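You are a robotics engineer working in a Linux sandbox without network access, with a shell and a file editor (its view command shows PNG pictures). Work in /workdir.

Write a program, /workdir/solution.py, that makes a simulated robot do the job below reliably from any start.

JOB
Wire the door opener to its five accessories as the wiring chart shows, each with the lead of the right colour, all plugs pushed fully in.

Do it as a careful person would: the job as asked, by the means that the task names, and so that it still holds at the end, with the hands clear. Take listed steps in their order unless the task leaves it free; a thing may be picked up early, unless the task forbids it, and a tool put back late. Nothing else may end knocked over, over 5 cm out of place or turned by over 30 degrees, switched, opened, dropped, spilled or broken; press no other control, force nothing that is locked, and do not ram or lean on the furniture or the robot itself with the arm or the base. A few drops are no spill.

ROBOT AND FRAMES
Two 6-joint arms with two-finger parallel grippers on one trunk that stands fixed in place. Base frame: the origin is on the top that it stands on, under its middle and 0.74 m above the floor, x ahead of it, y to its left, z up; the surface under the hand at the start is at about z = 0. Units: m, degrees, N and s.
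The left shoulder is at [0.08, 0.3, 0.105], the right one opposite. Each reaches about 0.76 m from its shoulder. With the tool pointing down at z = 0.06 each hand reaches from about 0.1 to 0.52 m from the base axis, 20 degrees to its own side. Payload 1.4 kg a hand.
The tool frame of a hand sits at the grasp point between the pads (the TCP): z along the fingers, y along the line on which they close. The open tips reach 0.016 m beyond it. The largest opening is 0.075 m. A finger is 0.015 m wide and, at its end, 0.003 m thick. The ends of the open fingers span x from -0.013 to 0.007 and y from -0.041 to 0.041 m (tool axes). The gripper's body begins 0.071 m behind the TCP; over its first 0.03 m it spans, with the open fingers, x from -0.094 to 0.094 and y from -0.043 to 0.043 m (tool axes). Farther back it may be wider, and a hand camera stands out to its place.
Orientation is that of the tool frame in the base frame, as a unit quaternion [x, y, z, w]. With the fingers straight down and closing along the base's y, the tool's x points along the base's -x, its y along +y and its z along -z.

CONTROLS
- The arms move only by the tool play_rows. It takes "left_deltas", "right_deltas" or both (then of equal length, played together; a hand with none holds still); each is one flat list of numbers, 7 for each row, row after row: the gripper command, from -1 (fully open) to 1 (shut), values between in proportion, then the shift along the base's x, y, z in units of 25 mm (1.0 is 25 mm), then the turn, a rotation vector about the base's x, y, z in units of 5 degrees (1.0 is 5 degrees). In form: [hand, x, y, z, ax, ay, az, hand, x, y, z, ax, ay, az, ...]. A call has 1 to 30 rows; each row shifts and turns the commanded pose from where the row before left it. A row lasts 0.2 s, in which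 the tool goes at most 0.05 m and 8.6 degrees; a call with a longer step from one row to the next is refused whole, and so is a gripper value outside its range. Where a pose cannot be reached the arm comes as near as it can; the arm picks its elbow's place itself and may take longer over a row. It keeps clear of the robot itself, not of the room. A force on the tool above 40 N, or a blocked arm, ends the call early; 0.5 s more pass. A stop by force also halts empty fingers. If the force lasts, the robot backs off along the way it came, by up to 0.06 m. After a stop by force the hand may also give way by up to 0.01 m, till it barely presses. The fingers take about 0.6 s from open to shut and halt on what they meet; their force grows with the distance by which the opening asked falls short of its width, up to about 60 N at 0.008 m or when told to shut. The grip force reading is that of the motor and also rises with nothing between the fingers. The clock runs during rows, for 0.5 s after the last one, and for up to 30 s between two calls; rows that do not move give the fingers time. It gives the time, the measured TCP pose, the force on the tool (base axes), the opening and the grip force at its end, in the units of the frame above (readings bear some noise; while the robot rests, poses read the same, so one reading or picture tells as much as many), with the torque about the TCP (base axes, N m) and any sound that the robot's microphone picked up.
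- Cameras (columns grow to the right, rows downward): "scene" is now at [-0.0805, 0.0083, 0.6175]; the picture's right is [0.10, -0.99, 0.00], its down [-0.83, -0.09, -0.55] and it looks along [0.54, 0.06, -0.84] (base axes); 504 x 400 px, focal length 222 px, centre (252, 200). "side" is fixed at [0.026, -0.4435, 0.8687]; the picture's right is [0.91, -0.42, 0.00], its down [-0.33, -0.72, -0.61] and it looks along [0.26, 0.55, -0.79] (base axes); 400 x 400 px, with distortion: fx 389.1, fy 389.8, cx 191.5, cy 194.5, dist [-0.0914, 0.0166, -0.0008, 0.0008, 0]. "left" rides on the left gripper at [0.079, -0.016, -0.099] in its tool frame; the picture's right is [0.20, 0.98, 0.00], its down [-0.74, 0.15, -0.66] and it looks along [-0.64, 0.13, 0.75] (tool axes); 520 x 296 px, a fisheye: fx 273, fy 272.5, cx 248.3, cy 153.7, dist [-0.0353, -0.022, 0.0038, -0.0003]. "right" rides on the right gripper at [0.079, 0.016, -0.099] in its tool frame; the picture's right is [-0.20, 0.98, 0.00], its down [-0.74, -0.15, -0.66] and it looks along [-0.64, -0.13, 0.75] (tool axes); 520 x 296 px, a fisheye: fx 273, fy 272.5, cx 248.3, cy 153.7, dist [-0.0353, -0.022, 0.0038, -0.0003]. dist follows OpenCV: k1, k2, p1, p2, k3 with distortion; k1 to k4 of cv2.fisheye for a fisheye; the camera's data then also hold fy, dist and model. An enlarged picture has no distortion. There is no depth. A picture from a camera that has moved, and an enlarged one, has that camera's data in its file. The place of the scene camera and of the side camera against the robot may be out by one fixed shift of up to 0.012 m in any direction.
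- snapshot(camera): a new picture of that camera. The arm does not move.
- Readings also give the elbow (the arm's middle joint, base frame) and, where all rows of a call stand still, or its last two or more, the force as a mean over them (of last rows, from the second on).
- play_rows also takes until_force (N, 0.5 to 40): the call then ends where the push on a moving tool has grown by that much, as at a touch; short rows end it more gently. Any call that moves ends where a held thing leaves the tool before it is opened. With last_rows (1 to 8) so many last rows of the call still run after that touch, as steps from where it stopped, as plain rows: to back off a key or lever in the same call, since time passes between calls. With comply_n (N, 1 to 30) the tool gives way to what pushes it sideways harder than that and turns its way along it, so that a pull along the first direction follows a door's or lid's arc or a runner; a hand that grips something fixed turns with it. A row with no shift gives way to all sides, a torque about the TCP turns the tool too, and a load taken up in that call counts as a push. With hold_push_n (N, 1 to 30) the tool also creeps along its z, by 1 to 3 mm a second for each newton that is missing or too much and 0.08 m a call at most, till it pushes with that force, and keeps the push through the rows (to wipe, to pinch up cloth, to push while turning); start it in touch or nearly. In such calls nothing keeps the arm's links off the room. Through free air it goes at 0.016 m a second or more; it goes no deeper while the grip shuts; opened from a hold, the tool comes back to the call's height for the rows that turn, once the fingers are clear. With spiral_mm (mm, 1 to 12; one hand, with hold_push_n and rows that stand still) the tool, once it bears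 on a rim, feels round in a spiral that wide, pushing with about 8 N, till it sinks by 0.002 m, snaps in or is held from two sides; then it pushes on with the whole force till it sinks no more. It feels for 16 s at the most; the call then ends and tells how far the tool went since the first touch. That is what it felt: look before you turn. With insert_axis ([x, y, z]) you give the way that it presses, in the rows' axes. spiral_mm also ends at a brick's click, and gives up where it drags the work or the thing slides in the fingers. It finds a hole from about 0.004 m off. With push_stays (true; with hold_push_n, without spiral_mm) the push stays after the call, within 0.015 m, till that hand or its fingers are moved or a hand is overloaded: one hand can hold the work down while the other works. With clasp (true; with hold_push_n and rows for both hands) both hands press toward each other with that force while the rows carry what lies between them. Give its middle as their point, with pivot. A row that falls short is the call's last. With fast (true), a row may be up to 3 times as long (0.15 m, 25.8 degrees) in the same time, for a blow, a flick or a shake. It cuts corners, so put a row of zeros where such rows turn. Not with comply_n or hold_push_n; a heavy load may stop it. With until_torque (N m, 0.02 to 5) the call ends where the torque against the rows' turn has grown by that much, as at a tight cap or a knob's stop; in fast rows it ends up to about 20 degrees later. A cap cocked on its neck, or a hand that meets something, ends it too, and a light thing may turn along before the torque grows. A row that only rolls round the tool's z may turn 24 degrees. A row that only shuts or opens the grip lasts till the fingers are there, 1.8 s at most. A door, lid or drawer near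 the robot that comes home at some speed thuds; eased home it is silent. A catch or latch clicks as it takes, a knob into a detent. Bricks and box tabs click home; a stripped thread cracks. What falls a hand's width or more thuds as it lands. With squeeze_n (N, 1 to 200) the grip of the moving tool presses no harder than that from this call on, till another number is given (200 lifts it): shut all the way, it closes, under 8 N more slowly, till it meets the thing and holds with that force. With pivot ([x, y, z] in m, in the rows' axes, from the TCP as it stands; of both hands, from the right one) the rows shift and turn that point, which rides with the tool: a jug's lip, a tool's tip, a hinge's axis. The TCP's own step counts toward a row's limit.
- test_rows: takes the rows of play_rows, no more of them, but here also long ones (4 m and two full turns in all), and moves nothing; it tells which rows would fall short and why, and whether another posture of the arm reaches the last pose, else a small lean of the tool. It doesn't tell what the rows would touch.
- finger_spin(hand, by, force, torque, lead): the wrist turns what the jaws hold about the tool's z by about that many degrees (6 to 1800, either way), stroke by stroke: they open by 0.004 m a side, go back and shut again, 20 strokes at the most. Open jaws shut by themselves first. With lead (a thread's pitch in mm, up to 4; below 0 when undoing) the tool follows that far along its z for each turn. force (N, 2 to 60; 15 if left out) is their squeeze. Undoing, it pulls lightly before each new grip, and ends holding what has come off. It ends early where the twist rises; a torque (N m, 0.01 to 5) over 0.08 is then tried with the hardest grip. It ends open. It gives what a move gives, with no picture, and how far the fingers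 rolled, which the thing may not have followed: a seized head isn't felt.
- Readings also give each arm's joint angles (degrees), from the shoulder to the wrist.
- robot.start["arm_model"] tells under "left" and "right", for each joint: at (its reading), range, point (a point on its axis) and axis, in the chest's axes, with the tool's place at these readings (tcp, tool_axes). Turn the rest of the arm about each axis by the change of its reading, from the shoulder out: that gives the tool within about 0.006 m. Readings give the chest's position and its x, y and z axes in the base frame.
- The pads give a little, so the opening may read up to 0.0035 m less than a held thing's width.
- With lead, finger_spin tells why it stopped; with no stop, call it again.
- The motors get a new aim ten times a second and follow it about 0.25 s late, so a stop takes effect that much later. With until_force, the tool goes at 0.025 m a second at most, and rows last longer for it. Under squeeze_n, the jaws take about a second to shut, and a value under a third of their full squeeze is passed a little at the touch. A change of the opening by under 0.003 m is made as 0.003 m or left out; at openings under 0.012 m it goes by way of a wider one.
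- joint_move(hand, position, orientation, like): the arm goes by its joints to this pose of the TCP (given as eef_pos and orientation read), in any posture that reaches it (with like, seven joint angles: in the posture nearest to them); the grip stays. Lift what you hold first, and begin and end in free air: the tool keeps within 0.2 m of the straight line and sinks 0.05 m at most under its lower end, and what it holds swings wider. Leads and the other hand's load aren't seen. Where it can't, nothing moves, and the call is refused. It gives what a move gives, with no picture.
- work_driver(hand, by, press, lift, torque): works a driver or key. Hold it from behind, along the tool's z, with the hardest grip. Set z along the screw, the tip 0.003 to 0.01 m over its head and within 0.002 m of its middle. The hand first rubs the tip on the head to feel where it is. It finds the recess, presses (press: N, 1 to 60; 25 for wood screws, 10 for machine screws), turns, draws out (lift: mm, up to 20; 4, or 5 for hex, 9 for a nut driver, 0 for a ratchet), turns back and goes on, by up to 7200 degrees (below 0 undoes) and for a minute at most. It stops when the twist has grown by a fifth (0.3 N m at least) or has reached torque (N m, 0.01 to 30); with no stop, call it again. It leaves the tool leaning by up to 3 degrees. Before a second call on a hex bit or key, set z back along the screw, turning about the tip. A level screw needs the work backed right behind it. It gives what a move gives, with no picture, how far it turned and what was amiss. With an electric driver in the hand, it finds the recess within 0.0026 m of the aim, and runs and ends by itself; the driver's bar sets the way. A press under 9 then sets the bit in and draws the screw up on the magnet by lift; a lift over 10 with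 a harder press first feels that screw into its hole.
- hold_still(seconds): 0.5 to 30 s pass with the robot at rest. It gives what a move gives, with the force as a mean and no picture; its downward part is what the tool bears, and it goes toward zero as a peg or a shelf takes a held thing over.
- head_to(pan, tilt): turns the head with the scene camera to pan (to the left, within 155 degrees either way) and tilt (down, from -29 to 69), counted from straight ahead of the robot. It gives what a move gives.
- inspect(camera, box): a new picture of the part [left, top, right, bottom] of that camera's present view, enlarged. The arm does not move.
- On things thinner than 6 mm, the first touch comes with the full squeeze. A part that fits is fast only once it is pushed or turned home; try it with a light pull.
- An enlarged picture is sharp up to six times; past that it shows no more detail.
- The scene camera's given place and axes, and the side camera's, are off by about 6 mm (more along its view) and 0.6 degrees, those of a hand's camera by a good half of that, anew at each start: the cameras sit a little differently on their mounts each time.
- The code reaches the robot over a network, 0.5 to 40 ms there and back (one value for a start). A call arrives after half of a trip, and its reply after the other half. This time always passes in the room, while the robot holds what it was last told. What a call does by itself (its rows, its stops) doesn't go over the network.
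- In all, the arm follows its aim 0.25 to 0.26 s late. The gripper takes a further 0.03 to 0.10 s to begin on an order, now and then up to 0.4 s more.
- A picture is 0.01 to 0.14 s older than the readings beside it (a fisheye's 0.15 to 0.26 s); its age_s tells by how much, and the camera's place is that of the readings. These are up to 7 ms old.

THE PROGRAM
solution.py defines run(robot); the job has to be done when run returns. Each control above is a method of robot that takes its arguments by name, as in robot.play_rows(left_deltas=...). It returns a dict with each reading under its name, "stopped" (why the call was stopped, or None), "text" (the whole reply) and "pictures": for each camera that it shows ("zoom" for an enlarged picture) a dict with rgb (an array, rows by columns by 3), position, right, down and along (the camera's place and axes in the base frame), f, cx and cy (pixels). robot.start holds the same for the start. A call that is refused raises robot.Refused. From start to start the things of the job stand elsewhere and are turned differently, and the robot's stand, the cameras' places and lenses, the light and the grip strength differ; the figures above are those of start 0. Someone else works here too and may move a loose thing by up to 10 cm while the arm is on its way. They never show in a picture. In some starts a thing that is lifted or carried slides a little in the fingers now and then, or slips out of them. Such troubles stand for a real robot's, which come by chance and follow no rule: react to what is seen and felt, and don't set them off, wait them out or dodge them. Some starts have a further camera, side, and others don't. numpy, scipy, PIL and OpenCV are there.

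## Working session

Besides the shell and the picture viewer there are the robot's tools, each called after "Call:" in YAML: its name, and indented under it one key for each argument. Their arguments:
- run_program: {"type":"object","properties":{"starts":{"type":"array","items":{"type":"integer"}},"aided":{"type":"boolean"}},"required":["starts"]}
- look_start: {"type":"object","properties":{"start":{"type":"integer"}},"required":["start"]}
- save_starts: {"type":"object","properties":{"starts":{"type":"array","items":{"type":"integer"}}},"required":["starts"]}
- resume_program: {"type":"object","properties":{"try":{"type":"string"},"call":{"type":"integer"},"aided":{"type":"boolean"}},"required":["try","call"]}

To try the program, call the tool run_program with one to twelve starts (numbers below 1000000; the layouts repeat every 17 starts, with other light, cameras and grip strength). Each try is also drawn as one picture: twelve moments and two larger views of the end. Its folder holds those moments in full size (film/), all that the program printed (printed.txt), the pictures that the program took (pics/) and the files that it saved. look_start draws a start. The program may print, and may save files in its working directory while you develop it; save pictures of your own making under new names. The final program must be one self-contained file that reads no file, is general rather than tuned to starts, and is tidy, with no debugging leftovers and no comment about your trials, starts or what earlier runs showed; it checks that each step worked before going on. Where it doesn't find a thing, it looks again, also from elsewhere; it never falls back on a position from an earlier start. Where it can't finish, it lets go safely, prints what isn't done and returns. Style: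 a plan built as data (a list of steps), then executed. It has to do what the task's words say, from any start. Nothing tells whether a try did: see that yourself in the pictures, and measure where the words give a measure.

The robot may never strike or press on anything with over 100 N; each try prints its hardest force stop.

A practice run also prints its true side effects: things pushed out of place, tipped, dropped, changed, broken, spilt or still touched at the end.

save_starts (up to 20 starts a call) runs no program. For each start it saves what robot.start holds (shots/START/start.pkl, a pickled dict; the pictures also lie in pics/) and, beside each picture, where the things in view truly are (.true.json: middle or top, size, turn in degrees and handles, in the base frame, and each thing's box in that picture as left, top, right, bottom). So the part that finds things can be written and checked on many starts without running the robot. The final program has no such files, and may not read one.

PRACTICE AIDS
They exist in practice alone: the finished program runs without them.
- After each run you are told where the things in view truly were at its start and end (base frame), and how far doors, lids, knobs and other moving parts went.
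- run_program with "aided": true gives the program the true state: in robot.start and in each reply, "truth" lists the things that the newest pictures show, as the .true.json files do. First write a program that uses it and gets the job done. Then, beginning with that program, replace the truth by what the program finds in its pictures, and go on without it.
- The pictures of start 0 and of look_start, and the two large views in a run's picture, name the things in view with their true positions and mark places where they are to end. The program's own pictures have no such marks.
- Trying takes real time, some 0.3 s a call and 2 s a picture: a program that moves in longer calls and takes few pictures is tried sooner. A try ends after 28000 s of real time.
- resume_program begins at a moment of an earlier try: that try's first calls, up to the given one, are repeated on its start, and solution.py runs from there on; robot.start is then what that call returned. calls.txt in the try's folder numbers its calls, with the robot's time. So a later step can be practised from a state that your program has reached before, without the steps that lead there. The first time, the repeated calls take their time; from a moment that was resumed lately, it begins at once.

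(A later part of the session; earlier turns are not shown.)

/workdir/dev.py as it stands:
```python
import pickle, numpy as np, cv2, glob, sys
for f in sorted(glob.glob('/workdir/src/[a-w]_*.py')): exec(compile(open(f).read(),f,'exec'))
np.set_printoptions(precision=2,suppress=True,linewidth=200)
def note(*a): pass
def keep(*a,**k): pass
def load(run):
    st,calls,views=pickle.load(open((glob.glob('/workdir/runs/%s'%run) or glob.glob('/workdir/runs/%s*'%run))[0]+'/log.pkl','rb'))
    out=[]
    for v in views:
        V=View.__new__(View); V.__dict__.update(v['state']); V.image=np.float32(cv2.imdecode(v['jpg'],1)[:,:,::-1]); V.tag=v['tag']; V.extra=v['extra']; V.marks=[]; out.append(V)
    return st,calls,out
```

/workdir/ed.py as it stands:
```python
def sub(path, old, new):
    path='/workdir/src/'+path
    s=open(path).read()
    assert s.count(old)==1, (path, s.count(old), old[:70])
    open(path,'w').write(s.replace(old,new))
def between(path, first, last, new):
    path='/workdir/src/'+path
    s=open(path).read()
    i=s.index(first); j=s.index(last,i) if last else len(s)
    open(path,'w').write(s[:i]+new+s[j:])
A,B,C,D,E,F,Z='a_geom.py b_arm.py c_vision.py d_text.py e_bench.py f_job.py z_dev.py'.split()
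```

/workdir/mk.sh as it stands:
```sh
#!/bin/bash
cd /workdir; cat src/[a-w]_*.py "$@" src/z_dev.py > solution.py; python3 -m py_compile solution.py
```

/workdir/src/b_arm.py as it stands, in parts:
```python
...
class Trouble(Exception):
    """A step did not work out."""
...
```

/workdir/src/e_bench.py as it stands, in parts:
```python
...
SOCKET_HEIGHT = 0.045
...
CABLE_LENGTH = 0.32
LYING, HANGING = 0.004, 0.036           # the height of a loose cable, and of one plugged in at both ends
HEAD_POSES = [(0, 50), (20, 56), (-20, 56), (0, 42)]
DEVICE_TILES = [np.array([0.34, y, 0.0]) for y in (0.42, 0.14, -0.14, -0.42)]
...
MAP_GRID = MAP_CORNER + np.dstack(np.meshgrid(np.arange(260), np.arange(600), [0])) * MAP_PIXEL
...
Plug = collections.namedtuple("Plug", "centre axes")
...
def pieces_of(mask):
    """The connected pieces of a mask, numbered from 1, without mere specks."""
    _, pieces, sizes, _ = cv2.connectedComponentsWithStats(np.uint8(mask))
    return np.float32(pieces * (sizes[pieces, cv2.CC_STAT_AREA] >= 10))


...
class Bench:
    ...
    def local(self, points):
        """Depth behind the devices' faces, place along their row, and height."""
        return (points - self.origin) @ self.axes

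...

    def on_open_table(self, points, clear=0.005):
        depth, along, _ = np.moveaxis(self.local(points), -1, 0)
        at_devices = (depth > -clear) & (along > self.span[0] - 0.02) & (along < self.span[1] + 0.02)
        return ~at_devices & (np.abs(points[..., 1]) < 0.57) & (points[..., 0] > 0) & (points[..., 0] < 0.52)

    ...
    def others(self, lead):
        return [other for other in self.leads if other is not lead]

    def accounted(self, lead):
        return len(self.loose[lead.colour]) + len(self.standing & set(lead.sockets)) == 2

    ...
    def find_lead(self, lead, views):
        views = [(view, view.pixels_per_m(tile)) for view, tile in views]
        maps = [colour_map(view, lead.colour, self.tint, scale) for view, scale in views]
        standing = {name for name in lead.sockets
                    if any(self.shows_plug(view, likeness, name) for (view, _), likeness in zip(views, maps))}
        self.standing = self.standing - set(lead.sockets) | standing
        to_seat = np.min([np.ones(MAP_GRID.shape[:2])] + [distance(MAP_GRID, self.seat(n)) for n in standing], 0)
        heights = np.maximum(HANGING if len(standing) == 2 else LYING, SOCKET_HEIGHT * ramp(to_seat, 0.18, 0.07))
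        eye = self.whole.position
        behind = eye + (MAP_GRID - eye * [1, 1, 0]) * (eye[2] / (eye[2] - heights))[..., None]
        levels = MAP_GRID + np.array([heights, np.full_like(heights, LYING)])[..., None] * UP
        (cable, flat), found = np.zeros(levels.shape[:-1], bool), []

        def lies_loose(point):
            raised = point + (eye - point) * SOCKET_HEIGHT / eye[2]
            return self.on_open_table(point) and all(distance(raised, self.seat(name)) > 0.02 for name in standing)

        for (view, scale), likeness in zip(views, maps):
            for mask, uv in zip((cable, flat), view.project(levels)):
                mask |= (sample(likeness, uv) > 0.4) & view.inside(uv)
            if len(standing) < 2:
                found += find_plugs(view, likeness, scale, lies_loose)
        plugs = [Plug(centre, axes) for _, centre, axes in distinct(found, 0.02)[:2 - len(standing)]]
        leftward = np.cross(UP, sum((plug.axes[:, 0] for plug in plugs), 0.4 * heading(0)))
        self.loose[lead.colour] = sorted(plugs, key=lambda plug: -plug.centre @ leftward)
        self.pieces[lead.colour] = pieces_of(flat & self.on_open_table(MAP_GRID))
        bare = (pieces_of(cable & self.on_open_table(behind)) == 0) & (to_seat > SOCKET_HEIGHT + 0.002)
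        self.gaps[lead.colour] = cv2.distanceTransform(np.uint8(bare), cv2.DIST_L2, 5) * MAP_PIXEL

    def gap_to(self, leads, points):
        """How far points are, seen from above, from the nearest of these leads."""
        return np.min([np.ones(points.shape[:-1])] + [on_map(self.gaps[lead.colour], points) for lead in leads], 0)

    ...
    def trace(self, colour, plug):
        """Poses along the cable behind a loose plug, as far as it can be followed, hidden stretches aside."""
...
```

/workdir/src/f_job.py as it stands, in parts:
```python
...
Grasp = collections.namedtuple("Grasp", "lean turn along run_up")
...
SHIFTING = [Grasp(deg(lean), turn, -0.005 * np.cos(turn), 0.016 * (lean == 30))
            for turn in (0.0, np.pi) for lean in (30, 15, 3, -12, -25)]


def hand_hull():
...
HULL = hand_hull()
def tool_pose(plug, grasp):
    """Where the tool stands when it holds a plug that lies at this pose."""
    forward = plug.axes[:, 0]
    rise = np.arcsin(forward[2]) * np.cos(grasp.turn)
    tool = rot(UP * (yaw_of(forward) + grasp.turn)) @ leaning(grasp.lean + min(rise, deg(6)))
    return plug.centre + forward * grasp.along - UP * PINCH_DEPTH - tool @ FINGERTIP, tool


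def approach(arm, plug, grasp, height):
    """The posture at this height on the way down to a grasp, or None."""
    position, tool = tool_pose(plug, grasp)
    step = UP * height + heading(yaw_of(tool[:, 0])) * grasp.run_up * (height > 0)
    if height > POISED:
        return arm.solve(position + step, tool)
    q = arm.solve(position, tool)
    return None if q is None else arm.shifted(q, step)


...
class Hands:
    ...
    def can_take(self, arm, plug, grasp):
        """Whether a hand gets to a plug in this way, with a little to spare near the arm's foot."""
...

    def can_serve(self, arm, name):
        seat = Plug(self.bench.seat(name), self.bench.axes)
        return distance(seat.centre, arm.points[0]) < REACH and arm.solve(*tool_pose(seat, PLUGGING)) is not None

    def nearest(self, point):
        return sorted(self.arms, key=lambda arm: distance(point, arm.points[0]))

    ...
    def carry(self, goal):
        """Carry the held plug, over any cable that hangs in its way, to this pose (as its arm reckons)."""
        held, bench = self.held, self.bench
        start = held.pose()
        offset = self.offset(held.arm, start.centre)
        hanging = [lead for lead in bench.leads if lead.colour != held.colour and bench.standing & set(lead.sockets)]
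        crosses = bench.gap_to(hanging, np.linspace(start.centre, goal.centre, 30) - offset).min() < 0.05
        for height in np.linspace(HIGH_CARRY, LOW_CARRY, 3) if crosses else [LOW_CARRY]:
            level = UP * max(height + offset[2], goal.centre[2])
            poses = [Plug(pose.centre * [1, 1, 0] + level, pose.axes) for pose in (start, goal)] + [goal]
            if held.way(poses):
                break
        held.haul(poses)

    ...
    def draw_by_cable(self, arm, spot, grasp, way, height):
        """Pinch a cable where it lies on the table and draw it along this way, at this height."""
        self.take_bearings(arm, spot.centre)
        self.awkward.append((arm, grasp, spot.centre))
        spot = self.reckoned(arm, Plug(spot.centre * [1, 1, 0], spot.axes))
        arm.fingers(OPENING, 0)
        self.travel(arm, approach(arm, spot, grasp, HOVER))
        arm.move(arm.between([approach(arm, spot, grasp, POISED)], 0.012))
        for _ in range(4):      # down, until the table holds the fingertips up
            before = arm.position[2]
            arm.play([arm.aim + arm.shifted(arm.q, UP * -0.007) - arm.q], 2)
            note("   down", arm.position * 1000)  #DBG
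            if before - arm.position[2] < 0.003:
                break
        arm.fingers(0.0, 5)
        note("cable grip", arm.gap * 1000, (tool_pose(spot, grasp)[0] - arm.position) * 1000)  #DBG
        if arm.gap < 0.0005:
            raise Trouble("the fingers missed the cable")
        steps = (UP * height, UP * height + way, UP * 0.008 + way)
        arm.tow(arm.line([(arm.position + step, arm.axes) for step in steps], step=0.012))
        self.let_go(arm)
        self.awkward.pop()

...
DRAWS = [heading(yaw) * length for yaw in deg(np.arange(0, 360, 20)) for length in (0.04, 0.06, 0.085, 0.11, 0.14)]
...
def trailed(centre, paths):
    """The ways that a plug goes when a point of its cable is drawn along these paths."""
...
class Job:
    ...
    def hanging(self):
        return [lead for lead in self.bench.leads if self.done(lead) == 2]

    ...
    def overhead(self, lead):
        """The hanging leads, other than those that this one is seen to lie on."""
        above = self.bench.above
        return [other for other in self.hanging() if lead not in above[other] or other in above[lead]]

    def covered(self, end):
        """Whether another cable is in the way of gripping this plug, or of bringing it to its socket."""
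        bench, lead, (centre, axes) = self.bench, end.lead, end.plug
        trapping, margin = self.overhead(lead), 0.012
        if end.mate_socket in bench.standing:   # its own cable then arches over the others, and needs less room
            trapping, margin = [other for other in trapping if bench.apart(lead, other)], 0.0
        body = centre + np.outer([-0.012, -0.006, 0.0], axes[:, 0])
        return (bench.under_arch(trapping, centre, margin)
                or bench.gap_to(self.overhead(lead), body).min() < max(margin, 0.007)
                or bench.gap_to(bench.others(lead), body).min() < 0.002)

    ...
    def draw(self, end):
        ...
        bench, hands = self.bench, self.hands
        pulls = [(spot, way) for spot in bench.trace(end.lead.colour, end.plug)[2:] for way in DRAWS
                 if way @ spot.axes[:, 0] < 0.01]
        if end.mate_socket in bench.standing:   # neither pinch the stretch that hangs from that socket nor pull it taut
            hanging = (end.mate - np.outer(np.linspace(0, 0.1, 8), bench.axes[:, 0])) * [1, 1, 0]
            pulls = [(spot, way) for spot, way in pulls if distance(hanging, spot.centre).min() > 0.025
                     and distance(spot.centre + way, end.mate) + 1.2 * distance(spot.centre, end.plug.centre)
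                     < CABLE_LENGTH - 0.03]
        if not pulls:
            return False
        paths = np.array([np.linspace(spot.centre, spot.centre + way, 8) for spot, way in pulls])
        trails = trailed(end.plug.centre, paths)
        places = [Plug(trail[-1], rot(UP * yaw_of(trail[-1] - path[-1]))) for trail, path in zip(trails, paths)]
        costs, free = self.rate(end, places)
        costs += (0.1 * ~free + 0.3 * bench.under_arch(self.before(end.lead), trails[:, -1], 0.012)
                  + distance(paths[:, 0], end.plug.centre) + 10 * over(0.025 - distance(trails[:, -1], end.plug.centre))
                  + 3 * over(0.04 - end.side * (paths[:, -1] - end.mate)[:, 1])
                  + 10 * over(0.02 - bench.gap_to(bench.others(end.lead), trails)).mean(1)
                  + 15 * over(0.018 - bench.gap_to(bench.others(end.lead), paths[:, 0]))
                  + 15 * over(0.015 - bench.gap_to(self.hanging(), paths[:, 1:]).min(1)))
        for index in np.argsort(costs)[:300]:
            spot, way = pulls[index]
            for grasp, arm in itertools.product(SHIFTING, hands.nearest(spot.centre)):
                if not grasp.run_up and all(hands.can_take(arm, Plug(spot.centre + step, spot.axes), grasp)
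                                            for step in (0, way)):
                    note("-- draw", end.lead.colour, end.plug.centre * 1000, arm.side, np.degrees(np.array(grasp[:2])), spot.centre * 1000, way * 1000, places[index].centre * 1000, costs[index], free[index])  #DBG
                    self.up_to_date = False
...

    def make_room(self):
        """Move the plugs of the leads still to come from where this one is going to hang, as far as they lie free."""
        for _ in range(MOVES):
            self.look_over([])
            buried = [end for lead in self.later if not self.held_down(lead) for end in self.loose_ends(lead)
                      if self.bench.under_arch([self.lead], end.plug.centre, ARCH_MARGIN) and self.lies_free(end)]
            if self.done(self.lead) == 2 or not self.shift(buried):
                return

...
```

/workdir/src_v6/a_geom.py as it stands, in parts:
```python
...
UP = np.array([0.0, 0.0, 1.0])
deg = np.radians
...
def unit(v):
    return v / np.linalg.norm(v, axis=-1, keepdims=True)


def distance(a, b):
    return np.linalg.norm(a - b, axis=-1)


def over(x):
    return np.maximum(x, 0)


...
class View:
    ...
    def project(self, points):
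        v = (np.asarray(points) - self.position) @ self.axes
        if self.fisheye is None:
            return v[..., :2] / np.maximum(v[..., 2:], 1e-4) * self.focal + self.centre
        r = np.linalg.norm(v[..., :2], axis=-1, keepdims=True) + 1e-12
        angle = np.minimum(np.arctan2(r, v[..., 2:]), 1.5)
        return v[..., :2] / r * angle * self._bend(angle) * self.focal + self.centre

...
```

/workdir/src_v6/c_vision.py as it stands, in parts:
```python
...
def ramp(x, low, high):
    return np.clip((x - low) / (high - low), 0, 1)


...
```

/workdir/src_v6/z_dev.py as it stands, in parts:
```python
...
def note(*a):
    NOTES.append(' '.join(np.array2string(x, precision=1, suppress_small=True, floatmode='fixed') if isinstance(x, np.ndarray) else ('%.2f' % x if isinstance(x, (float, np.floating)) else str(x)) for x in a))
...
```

View /workdir/v/a.png

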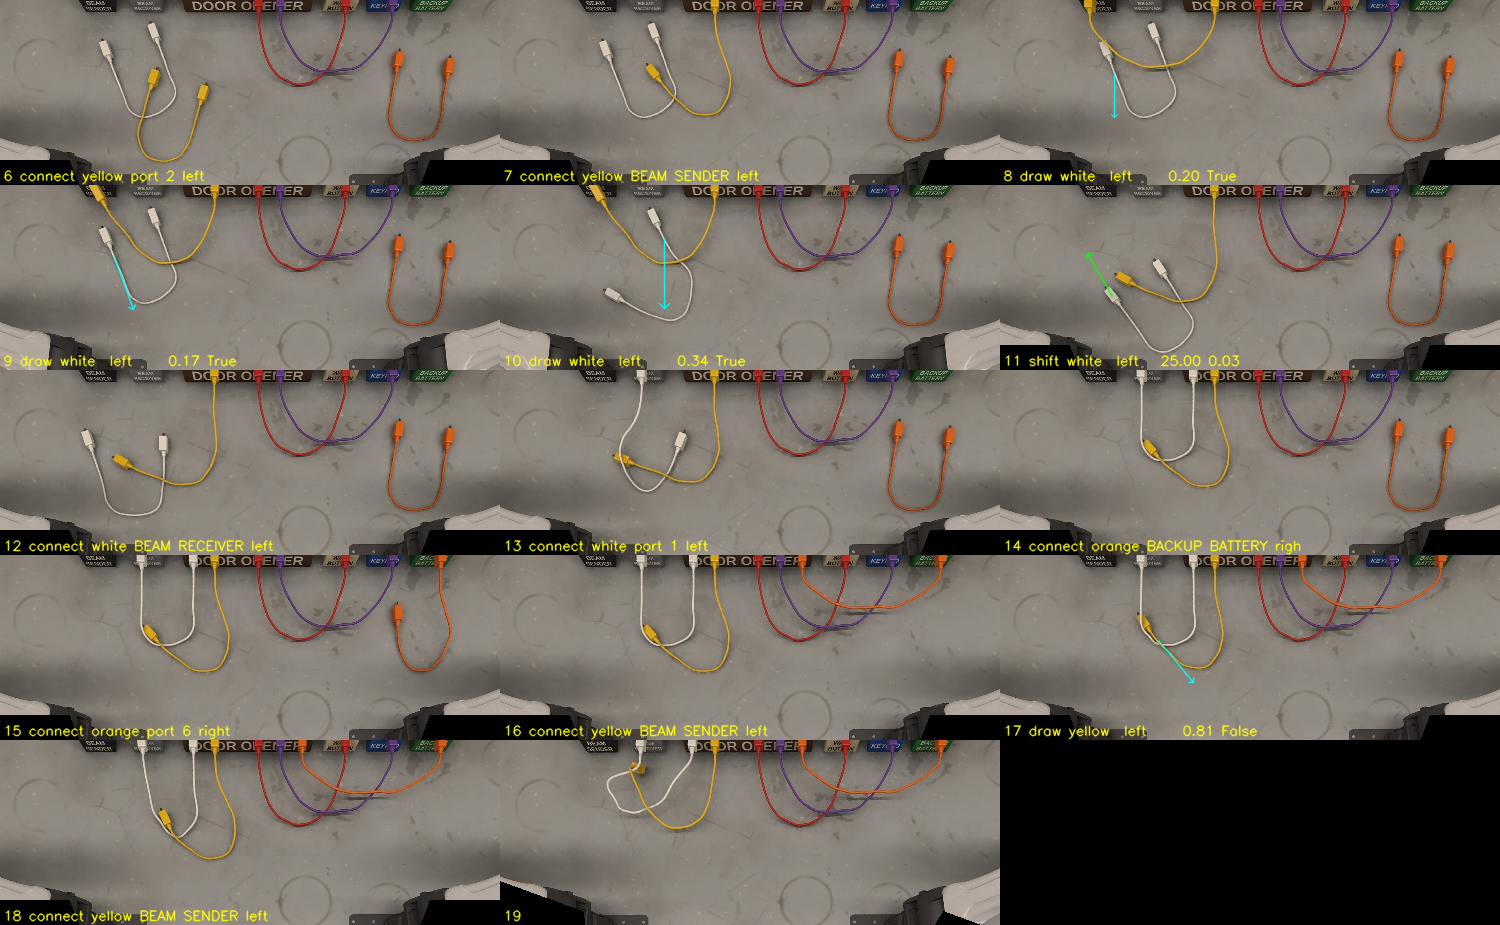

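```bash
cd /workdir && sed -n '481,489p;502,514p;523,535p' runs/029_start45/notes.txt | cut -c1-200; grep -n "^order\|^scan" runs/029_start45/notes.txt | cut -c1-200 | sed -n '5,12p'
```

```text
-- draw white [351.7 289.9   7.5] left [-12.0   0.0] [300.8 271.1   7.5] [-85.0   0.0   0.0] [269.9 275.8   7.5] 0.20 True
jump [ 0.0  0.2 -0.8  0.6  0.3  0.2]
   down [290.7 262.1  20.6]
   down [288.8 262.0  14.7]
   down [288.3 261.8  14.3]
cable grip 7.30 [7.9 1.1 7.5]
   haul [285.6 258.5  16.0] [-10.0   1.6   6.0] 5.90
   haul [283.5 258.9  16.3] [-29.2   1.2   5.7] 5.60
TROUBLE 481 the lead is caught
-- draw white [345.4 287.5   7.5] left [15.0  0.0] [304.3 271.1   7.5] [-103.4  -37.6    0.0] [242.5 248.8   7.5] 0.17 True
jump [-0.0 -0.3  0.1  0.4  0.2 -0.1]
   down [285.5 260.1  21.4]
   down [285.6 259.8  19.8]
cable grip 2.10 [0.4 5.3 4.8]
   haul [282.0 252.4  27.4] [-2.1 -3.0 -0.2] 2.10
   haul [259.1 242.1  28.2] [ 0.1 -0.2 -1.0] 2.10
   haul [239.7 234.5  27.9] [-1.2 -0.1 -0.7] 2.10
   haul [217.3 227.3  27.3] [ 0.5 -0.4 -0.1] 2.10
   haul [197.6 218.4  27.6] [-0.4  0.9 -0.4] 2.10
   haul [187.2 215.1  27.1] [-0.4  0.5  0.1] 2.10
  [view 141] scene
  [view 142] scene
-- draw white [382.6 191.8   7.5] left [15.0  0.0] [343.3 171.4   7.5] [-140.0    0.0    0.0] [247.5 173.0   7.5] 0.34 True
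jump [-0.0  0.1 -0.4  0.4  0.5  0.3]
   down [325.6 157.6  23.7]
   down [324.9 157.7  20.4]
   down [325.1 157.8  19.7]
cable grip 1.80 [-3.7  6.3  4.4]
   haul [324.1 149.4  27.3] [-5.0 -0.4 -0.2] 1.80
   haul [296.1 150.1  24.9] [-0.3 -1.1  2.2] 1.80
   haul [271.4 148.3  28.1] [ 1.1  0.7 -1.0] 1.80
   haul [249.8 147.1  28.3] [-0.7  1.9 -1.2] 1.80
   haul [231.9 144.8  28.4] [-6.1  4.2 -1.3] 1.80
   haul [221.5 135.6  32.1] [-19.0  13.4  -5.0] 1.80
TROUBLE 550 the lead is caught
180:scan y/w ['WALL BUTTON', 'port 4'] | white [350.6 288.8] 24 [383.7 191.9] 24 | yellow [292.7 191.4] -24 [262.8  94.4] -12 | red | purple [308.9  19.8] 24 [ 241.7 -196.7] -36 | orange [ 328.1 -294.
182:order purple yellow white orange
250:scan y/w p/r ['WALL BUTTON', 'port 4', 'port 5'] | white [350.6 288.8] 24 [383.7 191.9] 24 | yellow [292.7 191.4] -24 [262.8  94.4] -12 | red | purple [ 247.5 -198.0] -72 | orange [ 328.1 -294.0] 
287:scan y/w p/r ['WALL BUTTON', 'port 4', 'port 5'] | white [350.6 288.8] 24 [383.7 191.9] 24 | yellow [292.7 191.4] -24 [262.8  94.4] -12 | red | purple [ 362.1 -221.6] -36 | orange [ 328.1 -294.0] 
351:scan y/w p/r ['KEYPAD', 'WALL BUTTON', 'port 4', 'port 5'] | white [350.6 288.8] 24 [383.7 191.9] 24 | yellow [292.7 191.4] -24 [262.8  94.4] -12 | red | purple | orange [ 328.1 -294.0] -12 [ 314.
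353:order yellow white orange
413:scan y/w p/r ['KEYPAD', 'WALL BUTTON', 'port 2', 'port 4', 'port 5'] | white [350.6 288.8] 24 [383.7 191.9] 24 | yellow [304.2 192.7] 36 | red | purple | orange [ 328.1 -294.0] -12 [ 314.2 -394.8]
475:scan p/r ['BEAM SENDER', 'KEYPAD', 'WALL BUTTON', 'port 2', 'port 4', 'port 5'] | white [351.7 289.9] 24 [383.7 191.9] 24 | yellow | red | purple | orange [ 328.1 -294.0] -12 [ 314.2 -394.8] -12
```

```bash
cd /workdir && cat t17.py && cat t16.py && cat > p5.py <<'EOF'
from ed import *
between(E, '''        heights = np.maximum(HANGING if len(standing) == 2''', '''        def lies_loose(point):''', '''        lowest = np.linspace(LYING, HANGING, 3) if len(standing) == 2 else [LYING]
        heights = np.maximum.outer(lowest, SOCKET_HEIGHT * ramp(to_seat, 0.18, 0.07))
        heights = np.r_[heights, np.full_like(heights[:1], LYING)][..., None]    # the last as if it all lay flat
        eye = self.whole.position
        behind = eye + (MAP_GRID - eye * [1, 1, 0]) * eye[2] / (eye[2] - heights)
        masks, found = np.zeros(heights.shape[:-1], bool), []

''')
sub(E, "for mask, uv in zip((cable, flat), view.project(levels)):", "for mask, uv in zip(masks, view.project(MAP_GRID + heights * UP)):")
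between(E, '''        self.pieces[lead.colour] = pieces_of(flat''', '''        self.gaps[lead.colour] = cv2''', '''        masks &= self.on_open_table(behind)
        self.pieces[lead.colour] = pieces_of(masks[-1])
        bare = (pieces_of(masks[:-1].any(0)) == 0) & (to_seat > SOCKET_HEIGHT + 0.002)
''')
sub(E, "# the height of a loose cable, and of one plugged in at both ends", "# the height of a loose cable, and the most of one that hangs by both ends")
sub(F, '''                or bench.gap_to(self.overhead(lead), body).min() < max(margin, 0.007)
''', '''                or bench.gap_to(self.overhead(lead), body).min() < margin
                or bench.gap_to(self.hanging(), body).min() < 0.007
''')
sub(F, '''            for turn in (0.0, np.pi) for lean in (30, 15, 3, -12, -25)]
''', '''            for turn in (0.0, np.pi) for lean in (30, 15, 3, -12, -25)]
PINCHING = [Grasp(deg(lean), turn, 0.0, 0.0) for lean in (15, 3, 28, -12, -25) for turn in (0.0, np.pi)]
''')
sub(F, '''        if arm.gap < 0.0005:
            raise Trouble("the fingers missed the cable")
''', '''        if not 0.0005 < arm.gap < 0.004:
            raise Trouble("the fingers did not close on the cable alone")
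''')
between(F, '''        if not pulls:
            return False
        paths =''', '''        trails = trailed(''', '''        tethered = [lead for lead in bench.others(end.lead) if bench.standing & set(lead.sockets)]
        paths = np.array([np.linspace(spot.centre, spot.centre + way, 15) for spot, way in pulls])
        if not pulls:
            return False
''')
between(F, '''                  + 15 * over(0.018 - bench.gap_to(bench.others(end.lead), paths[:, 0]))''', '''    def make_room(self):''', '''                  + 15 * over(0.018 - bench.gap_to(bench.others(end.lead), paths[:, 0])))
        clear = bench.gap_to(tethered, paths).min(1) > 0.015
        for index in [index for index in np.argsort(costs) if clear[index]][:400]:
            spot, way = pulls[index]
            for grasp, arm in itertools.product(PINCHING, hands.nearest(spot.centre)):
                if (bench.gap_to(tethered, swept(spot, grasp, way)).min() > 0.006
                        and all(hands.can_take(arm, Plug(spot.centre + step, spot.axes), grasp) for step in (0, way))):
                    note("-- draw", end.lead.colour, end.plug.centre * 1000, arm.side, np.degrees(np.array(grasp[:2])), spot.centre * 1000, way * 1000, places[index].centre * 1000, costs[index], free[index])  #DBG
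                    self.up_to_date = False
                    self.laid[end.socket].append(places[index].centre)
                    hands.draw_by_cable(arm, spot, grasp, way, 0.008 if self.covered(end) else 0.04)
                    return True
        return False

''')
sub(F, '''def approach(arm, plug, grasp, height):''', '''def swept(plug, grasp, way):
    """Where the open fingers pass, as far up as cables hang, when they take hold here and go along this way."""
    position, tool = tool_pose(plug, grasp)
    hull = position + HULL @ tool.T
    return hull[hull[:, 2] < SOCKET_HEIGHT] + np.linspace(0, way, 15)[:, None]


def approach(arm, plug, grasp, height):''')
EOF
python3 p5.py && ./mk.sh && grep -n "def draw(self" -A42 src/f_job.py | cut -c1-150
```

```text
# draws on recorded scans: t17.py RUN:scan:colour:end ...
from t16 import *
import dev,time
class R:
    def test_rows(self,**k): return {"text":""}
class REC: time=0
dev.REC=REC
ims=[];px=0.0015
X,Y=np.meshgrid(np.arange(0.45,0.08,-px),np.arange(0.4,-0.4,-px),indexing='ij'); P=np.dstack([X,Y,np.full_like(X,0.004)])
to=lambda p:(int((0.4-p[1])/px),int((0.45-p[0])/px))
for arg in sys.argv[1:]:
    run,idx,col=arg.split(':')
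    d,scans=scans_of(run); b=bench_of(d); tiles=scans[int(idx)]; rescan(b,tiles)
    r=R(); r.start=load(run)[0]; job=Job(r); job.bench=job.hands.bench=b; job.seated=set(b.standing)
    job.lead=[l for l in b.leads if l.colour[0]==col][0]; job.later=[l for l in b.others(job.lead) if job.done(l)<2]
    out=np.zeros(X.shape+(3,),np.uint8);best=np.full(X.shape,9.0)
    for view in tiles:
        uv=view.project(P);dd=np.abs(uv/view.size-0.5).max(-1);ok=(dd<0.5)&(dd<best)
        out[ok]=sample(view.image,uv)[ok][:,::-1];best[ok]=dd[ok]
    txt=''
    for end in job.loose_ends(job.lead):
        txt+=' c%d h%d'%(job.covered(end),job.hemmed_in(end))
        if job.lies_free(end) and len(job.loose_ends(job.lead))>1: continue
        def dbc(arm,spot,grasp,way,h):
            cv2.arrowedLine(out,to(spot.centre),to(spot.centre+way),(255,255,0),1,cv2.LINE_AA,0,0.1)
            c=trailed(end.plug.centre,np.linspace(spot.centre,spot.centre+way,8)[None])[0,-1]; p=Plug(c,rot(UP*yaw_of(c-spot.centre-way))); cv2.arrowedLine(out,to(p.centre-p.axes[:,0]*.014),to(p.centre+p.axes[:,0]*.02),(0,255,0),2,cv2.LINE_AA,0,0.3)
        job.hands.draw_by_cable=dbc; t0=time.time(); ok=job.draw(end); txt+=' %s %.1fs'%(ok,time.time()-t0)
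    cv2.putText(out,arg[4:]+txt,(3,out.shape[0]-5),0,0.5,(0,255,255),1,cv2.LINE_AA); ims.append(out)
cv2.imwrite('v/a.png',mont(ims,3))
# crossings on recorded scans: t16.py RUN i j k ...
from dev import *
from mont import *
import re
def scans_of(run):
    st,calls,V=load(run)
    lines=open(glob.glob('runs/'+run+'*')[0]+'/notes.txt').read().split('\n')
    first=[];out=[];cur=[]
    for i,l in enumerate(lines):
        m=re.match(r'\s*\[view (\d+)\] (scene|tile)',l)
        if m: cur.append(int(m.group(1)))
        elif l.startswith('[(') : first=cur[-4:];cur=[]
        elif l.startswith('scan'):
            nxt=next((x for x in lines[i+1:] if x.startswith(('-- shift','-- draw','-- connect','-- finish','scan'))),'')
            if not nxt.startswith('scan'): out.append([V[k] for k in (cur if len(cur)<=8 else cur[-6:])])
            cur=[]
    if not out: tiles=[v for v in V if v.tag=='tile']; return tiles,[tiles]
    return [V[k] for k in first],out
def bench_of(dev_tiles):
    b=Bench(None); it=itertools.cycle(dev_tiles); b.look=lambda p,h: next(it); b.whole=dev_tiles[0]
    b.chart=[(1,'white','BEAM RECEIVER'),(2,'yellow','BEAM SENDER'),(4,'red','WALL BUTTON'),(5,'purple','KEYPAD'),(6,'orange','BACKUP BATTERY')]
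    assert b.find_sockets()
    table=np.array(list(itertools.product(np.linspace(0.2, 0.38, 20), np.linspace(0.0, 0.25, 30), [0]))); t=np.median(sample(dev_tiles[1].image,dev_tiles[1].project(table)),0); b.tint=t/t.mean()
    return b
def rescan(b,tiles):
    b.whole=tiles[0]
    b.look=lambda p,h: min(tiles,key=lambda v:np.abs(v.project(p)/v.size-0.5).max()); b.scan()
COLS=dict(white=(255,255,255),yellow=(0,255,255),red=(0,0,255),purple=(255,0,160),orange=(0,140,255))
def picture(b,tiles,title,px=0.0015):
    X,Y=np.meshgrid(np.arange(0.42,0.12,-px),np.arange(0.38,-0.38,-px),indexing='ij'); P=np.dstack([X,Y,np.full_like(X,0.004)])
    out=np.zeros(X.shape+(3,),np.uint8);best=np.full(X.shape,9.0)
    for view in tiles:
        uv=view.project(P);d=np.abs(uv/view.size-0.5).max(-1);ok=(d<0.5)&(d<best)
        out[ok]=sample(view.image,uv)[ok][:,::-1];best[ok]=d[ok]
    txt=''
    for lo,up in itertools.permutations(b.leads,2):
        pts=b.crossings(lo,up)
        if len(pts): txt+=' %s/%s%d'%(up.colour[0],lo.colour[0],len(pts))
        for _,p in distinct([(0,p) for p in pts],0.02): cv2.circle(out,(int((0.38-p[1])/px),int((0.42-p[0])/px)),11,COLS[up.colour],1,cv2.LINE_AA)
    cv2.putText(out,title+txt,(3,out.shape[0]-5),0,0.5,(0,255,0),1,cv2.LINE_AA)
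    return out
if __name__=='__main__':
    ims=[]
    for arg in sys.argv[1:]:
        run,_,idx=arg.partition(':')
        d,S_=scans_of(run); b=bench_of(d)
        for i in map(int,(idx or '0').split(',')):
            rescan(b,S_[i]); ims.append(picture(b,S_[i],run[4:]+':%d'%i))
    cv2.imwrite('v/a.png',mont(ims,3))
769:    def draw(self, end):
770-        """Draw a plug by its cable to where it lies free. False if no hand gets to the cable."""
771-        bench, hands = self.bench, self.hands
772-        pulls = [(spot, way) for spot in bench.trace(end.lead.colour, end.plug)[2:] for way in DRAWS
773-                 if way @ spot.axes[:, 0] < 0.01]
774-        if end.mate_socket in bench.standing:   # neither pinch the stretch that hangs from that socket nor pull it taut
775-            hanging = (end.mate - np.outer(np.linspace(0, 0.1, 8), bench.axes[:, 0])) * [1, 1, 0]
776-            pulls = [(spot, way) for spot, way in pulls if distance(hanging, spot.centre).min() > 0.025
777-                     and distance(spot.centre + way, end.mate) + 1.2 * distance(spot.centre, end.plug.centre)
778-                     < CABLE_LENGTH - 0.03]
779-        tethered = [lead for lead in bench.others(end.lead) if bench.standing & set(lead.sockets)]
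780-        paths = np.array([np.linspace(spot.centre, spot.centre + way, 15) for spot, way in pulls])
781-        if not pulls:
782-            return False
783-        trails = trailed(end.plug.centre, paths)
784-        places = [Plug(trail[-1], rot(UP * yaw_of(trail[-1] - path[-1]))) for trail, path in zip(trails, paths)]
785-        costs, free = self.rate(end, places)
786-        costs += (0.1 * ~free + 0.3 * bench.under_arch(self.before(end.lead), trails[:, -1], 0.012)
787-                  + distance(paths[:, 0], end.plug.centre) + 10 * over(0.025 - distance(trails[:, -1], end.plug.centre))
788-                  + 3 * over(0.04 - end.side * (paths[:, -1] - end.mate)[:, 1])
789-                  + 10 * over(0.02 - bench.gap_to(bench.others(end.lead), trails)).mean(1)
790-                  + 15 * over(0.018 - bench.gap_to(bench.others(end.lead), paths[:, 0])))
791-        clear = bench.gap_to(tethered, paths).min(1) > 0.015
792-        for index in [index for index in np.argsort(costs) if clear[index]][:400]:
793-            spot, way = pulls[index]
794-            for grasp, arm in itertools.product(PINCHING, hands.nearest(spot.centre)):
795-                if (bench.gap_to(tethered, swept(spot, grasp, way)).min() > 0.006
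796-                        and all(hands.can_take(arm, Plug(spot.centre + step, spot.axes), grasp) for step in (0, way))):
797-                    note("-- draw", end.lead.colour, end.plug.centre * 1000, arm.side, np.degrees(np.array(grasp[:2])), spot.centre * 1000, way * 
798-                    self.up_to_date = False
799-                    self.laid[end.socket].append(places[index].centre)
800-                    hands.draw_by_cable(arm, spot, grasp, way, 0.008 if self.covered(end) else 0.04)
801-                    return True
802-        return False
803-
804-    def make_room(self):
805-        """Move the plugs of the leads still to come from where this one is going to hang, as far as they lie free."""
806-        for _ in range(MOVES):
807-            self.look_over([])
808-            buried = [end for lead in self.later if not self.held_down(lead) for end in self.loose_ends(lead)
809-                      if self.bench.under_arch([self.lead], end.plug.centre, ARCH_MARGIN) and self.lies_free(end)]
810-            if self.done(self.lead) == 2 or not self.shift(buried):
811-                return
```

```bash
cd /workdir && python3 - <<'EOF'
from ed import *
sub(F, '''        tethered = [lead for lead in bench.others(end.lead) if bench.standing & set(lead.sockets)]
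        paths = np.array([np.linspace(spot.centre, spot.centre + way, 15) for spot, way in pulls])
        if not pulls:
            return False
''','''        if not pulls:
            return False
        tethered = bench.tethered(end.lead.colour)
        paths = np.array([np.linspace(spot.centre, spot.centre + way, 15) for spot, way in pulls])
''')
sub(F, '''        hanging = [lead for lead in bench.leads if lead.colour != held.colour and bench.standing & set(lead.sockets)]
        crosses = bench.gap_to(hanging, np.linspace(start.centre, goal.centre, 30) - offset).min() < 0.05
''','''        track = np.linspace(start.centre, goal.centre, 30) - offset
        crosses = bench.gap_to(bench.tethered(held.colour), track).min() < 0.05
''')
sub(E, '''    def accounted(self, lead):''','''    def tethered(self, colour):
        """The leads of other colours that hang from a socket."""
        return [lead for lead in self.leads if lead.colour != colour and self.standing & set(lead.sockets)]

    def accounted(self, lead):''')
EOF
./mk.sh && python3 t17.py 029_start45:8:w 029_start45:10:w 029_start45:16:y 029_start45:17:y 029_start45:18:y 028_start49:7:p 028_start49:13:p 028_start49:15:p 028_start49:16:p 028_start49:18:y 028_start49:19:y 028_start49:21:y 2>&1 | grep -v "^scan" | cut -c1-170
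```

```text
(no output)
```

View /workdir/v/a.png

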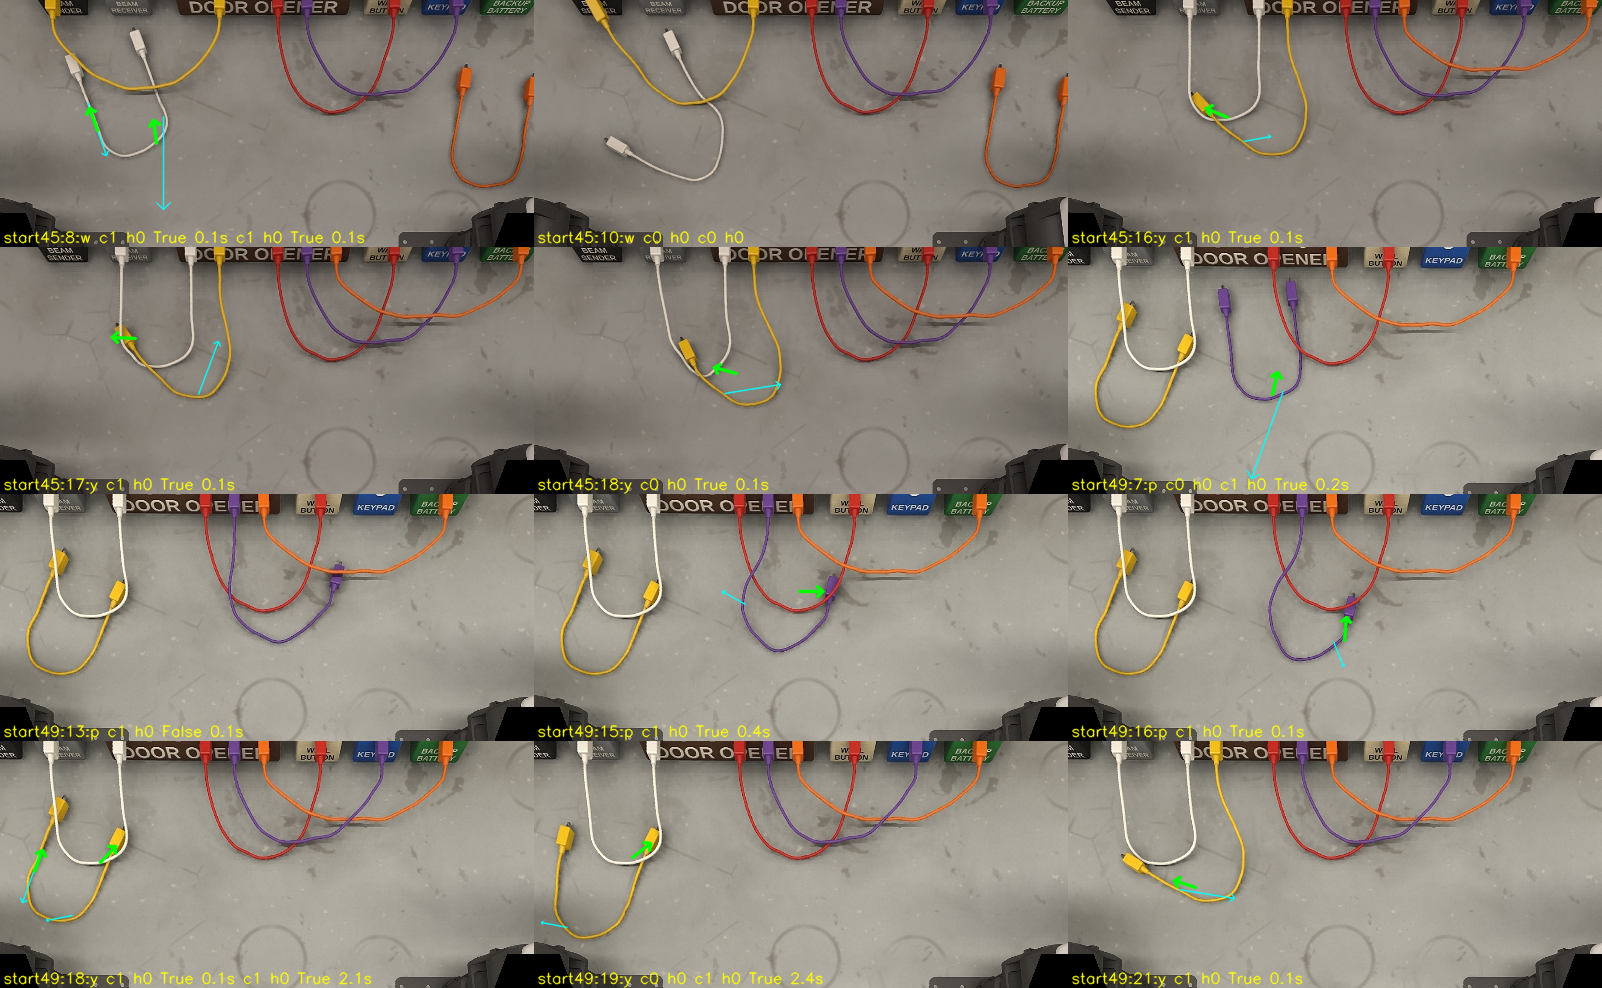

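```bash
cd /workdir && cat > p5.py <<'EOF'
from ed import *
between(E, '''        lowest = np.linspace(LYING, HANGING, 3)''', '''        def lies_loose(point):''', '''        heights = self.sag(MAP_GRID) if len(standing) == 2 else SOCKET_HEIGHT * ramp(to_seat, 0.18, 0.07)
        heights = np.maximum([heights, 0 * heights], LYING)[..., None]     # as it hangs, and as if it all lay flat
        eye = self.whole.position
        behind = eye + (MAP_GRID - eye * [1, 1, 0]) * eye[2] / (eye[2] - heights)
        masks, found = np.zeros(heights.shape[:-1], bool), []

''')
between(E, '''        masks &= self.on_open_table(behind)''', '''        self.gaps[lead.colour] = cv2''', '''        cable, self.pieces[lead.colour] = map(pieces_of, masks & self.on_open_table(behind))
        bare = (cable == 0) & (to_seat > SOCKET_HEIGHT + 0.002)
''')
between(E, "LYING, HANGING = ", "HEAD_POSES =", "LYING = 0.004                           # the height of a cable on the table\n")
sub(E, '''    def on_open_table(self''', '''    def sag(self, points):
        """How high a cable that is plugged in at both ends hangs over these points."""
        return SOCKET_HEIGHT * ramp(self.local(points)[..., 0], -0.17, -0.05)

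    def on_open_table(self''')
between(F, "def swept(plug, grasp, way):", "def approach(arm", "")
between(F, '''        pulls = [(spot, way) for spot in bench.trace(''', '''        if end.mate_socket in bench.standing:   # neither''', '''        pulls = [(spot, way) for spot in bench.trace(end.lead.colour, end.plug)[2:] for way in DRAWS
                 if way @ spot.axes[:, 0] < 0.01 and unit(end.plug.centre - spot.centre) @ spot.axes[:, 0] > 0.75]
''')
sub(F, "        tethered = bench.tethered(end.lead.colour)\n", "")
between(F, '''        clear = bench.gap_to(tethered, paths)''', '''                    note("-- draw"''', '''        useful = (distance(trails[:, -1], end.plug.centre) > 0.012) & (
            bench.gap_to(bench.tethered(end.lead.colour), paths).min(1) > 0.012)
        for index in [index for index in np.argsort(costs) if useful[index]][:400]:
            spot, way = pulls[index]
            for grasp, arm in itertools.product(PINCHING, hands.nearest(spot.centre)):
                if hands.can_draw(arm, end.lead.colour, spot, grasp, way):
''')
sub(F, '''    def can_serve(self, arm, name):''', '''    def can_draw(self, arm, colour, spot, grasp, way):
        """Whether a hand can pinch a cable here and go along this way without catching one that is plugged in."""
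        position, tool = tool_pose(Plug(spot.centre * [1, 1, 0], spot.axes), grasp)
        swept = position + HULL @ tool.T + np.linspace(0, way, 15)[:, None]
        low = swept[swept[..., 2] < self.bench.sag(swept) + 0.01]
        return (self.bench.gap_to(self.bench.tethered(colour), low).min() > 0.006
                and all(self.can_take(arm, Plug(spot.centre + step, spot.axes), grasp) for step in (0, way)))

    def can_serve(self, arm, name):''')
EOF
python3 p5.py && ./mk.sh && python3 t17.py 029_start45:8:w 029_start45:10:w 029_start45:16:y 029_start45:17:y 029_start45:18:y 028_start49:7:p 028_start49:13:p 028_start49:15:p 028_start49:16:p 028_start49:18:y 028_start49:19:y 028_start49:21:y 2>&1 | grep -v "^scan" | cut -c1-170; cat dev.py | head -20
```

```text
import pickle, numpy as np, cv2, glob, sys
for f in sorted(glob.glob('/workdir/src/[a-w]_*.py')): exec(compile(open(f).read(),f,'exec'))
np.set_printoptions(precision=2,suppress=True,linewidth=200)
def note(*a): pass
def keep(*a,**k): pass
def load(run):
    st,calls,views=pickle.load(open((glob.glob('/workdir/runs/%s'%run) or glob.glob('/workdir/runs/%s*'%run))[0]+'/log.pkl','rb'))
    out=[]
    for v in views:
        V=View.__new__(View); V.__dict__.update(v['state']); V.image=np.float32(cv2.imdecode(v['jpg'],1)[:,:,::-1]); V.tag=v['tag']; V.extra=v['extra']; V.marks=[]; out.append(V)
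    return st,calls,out
```

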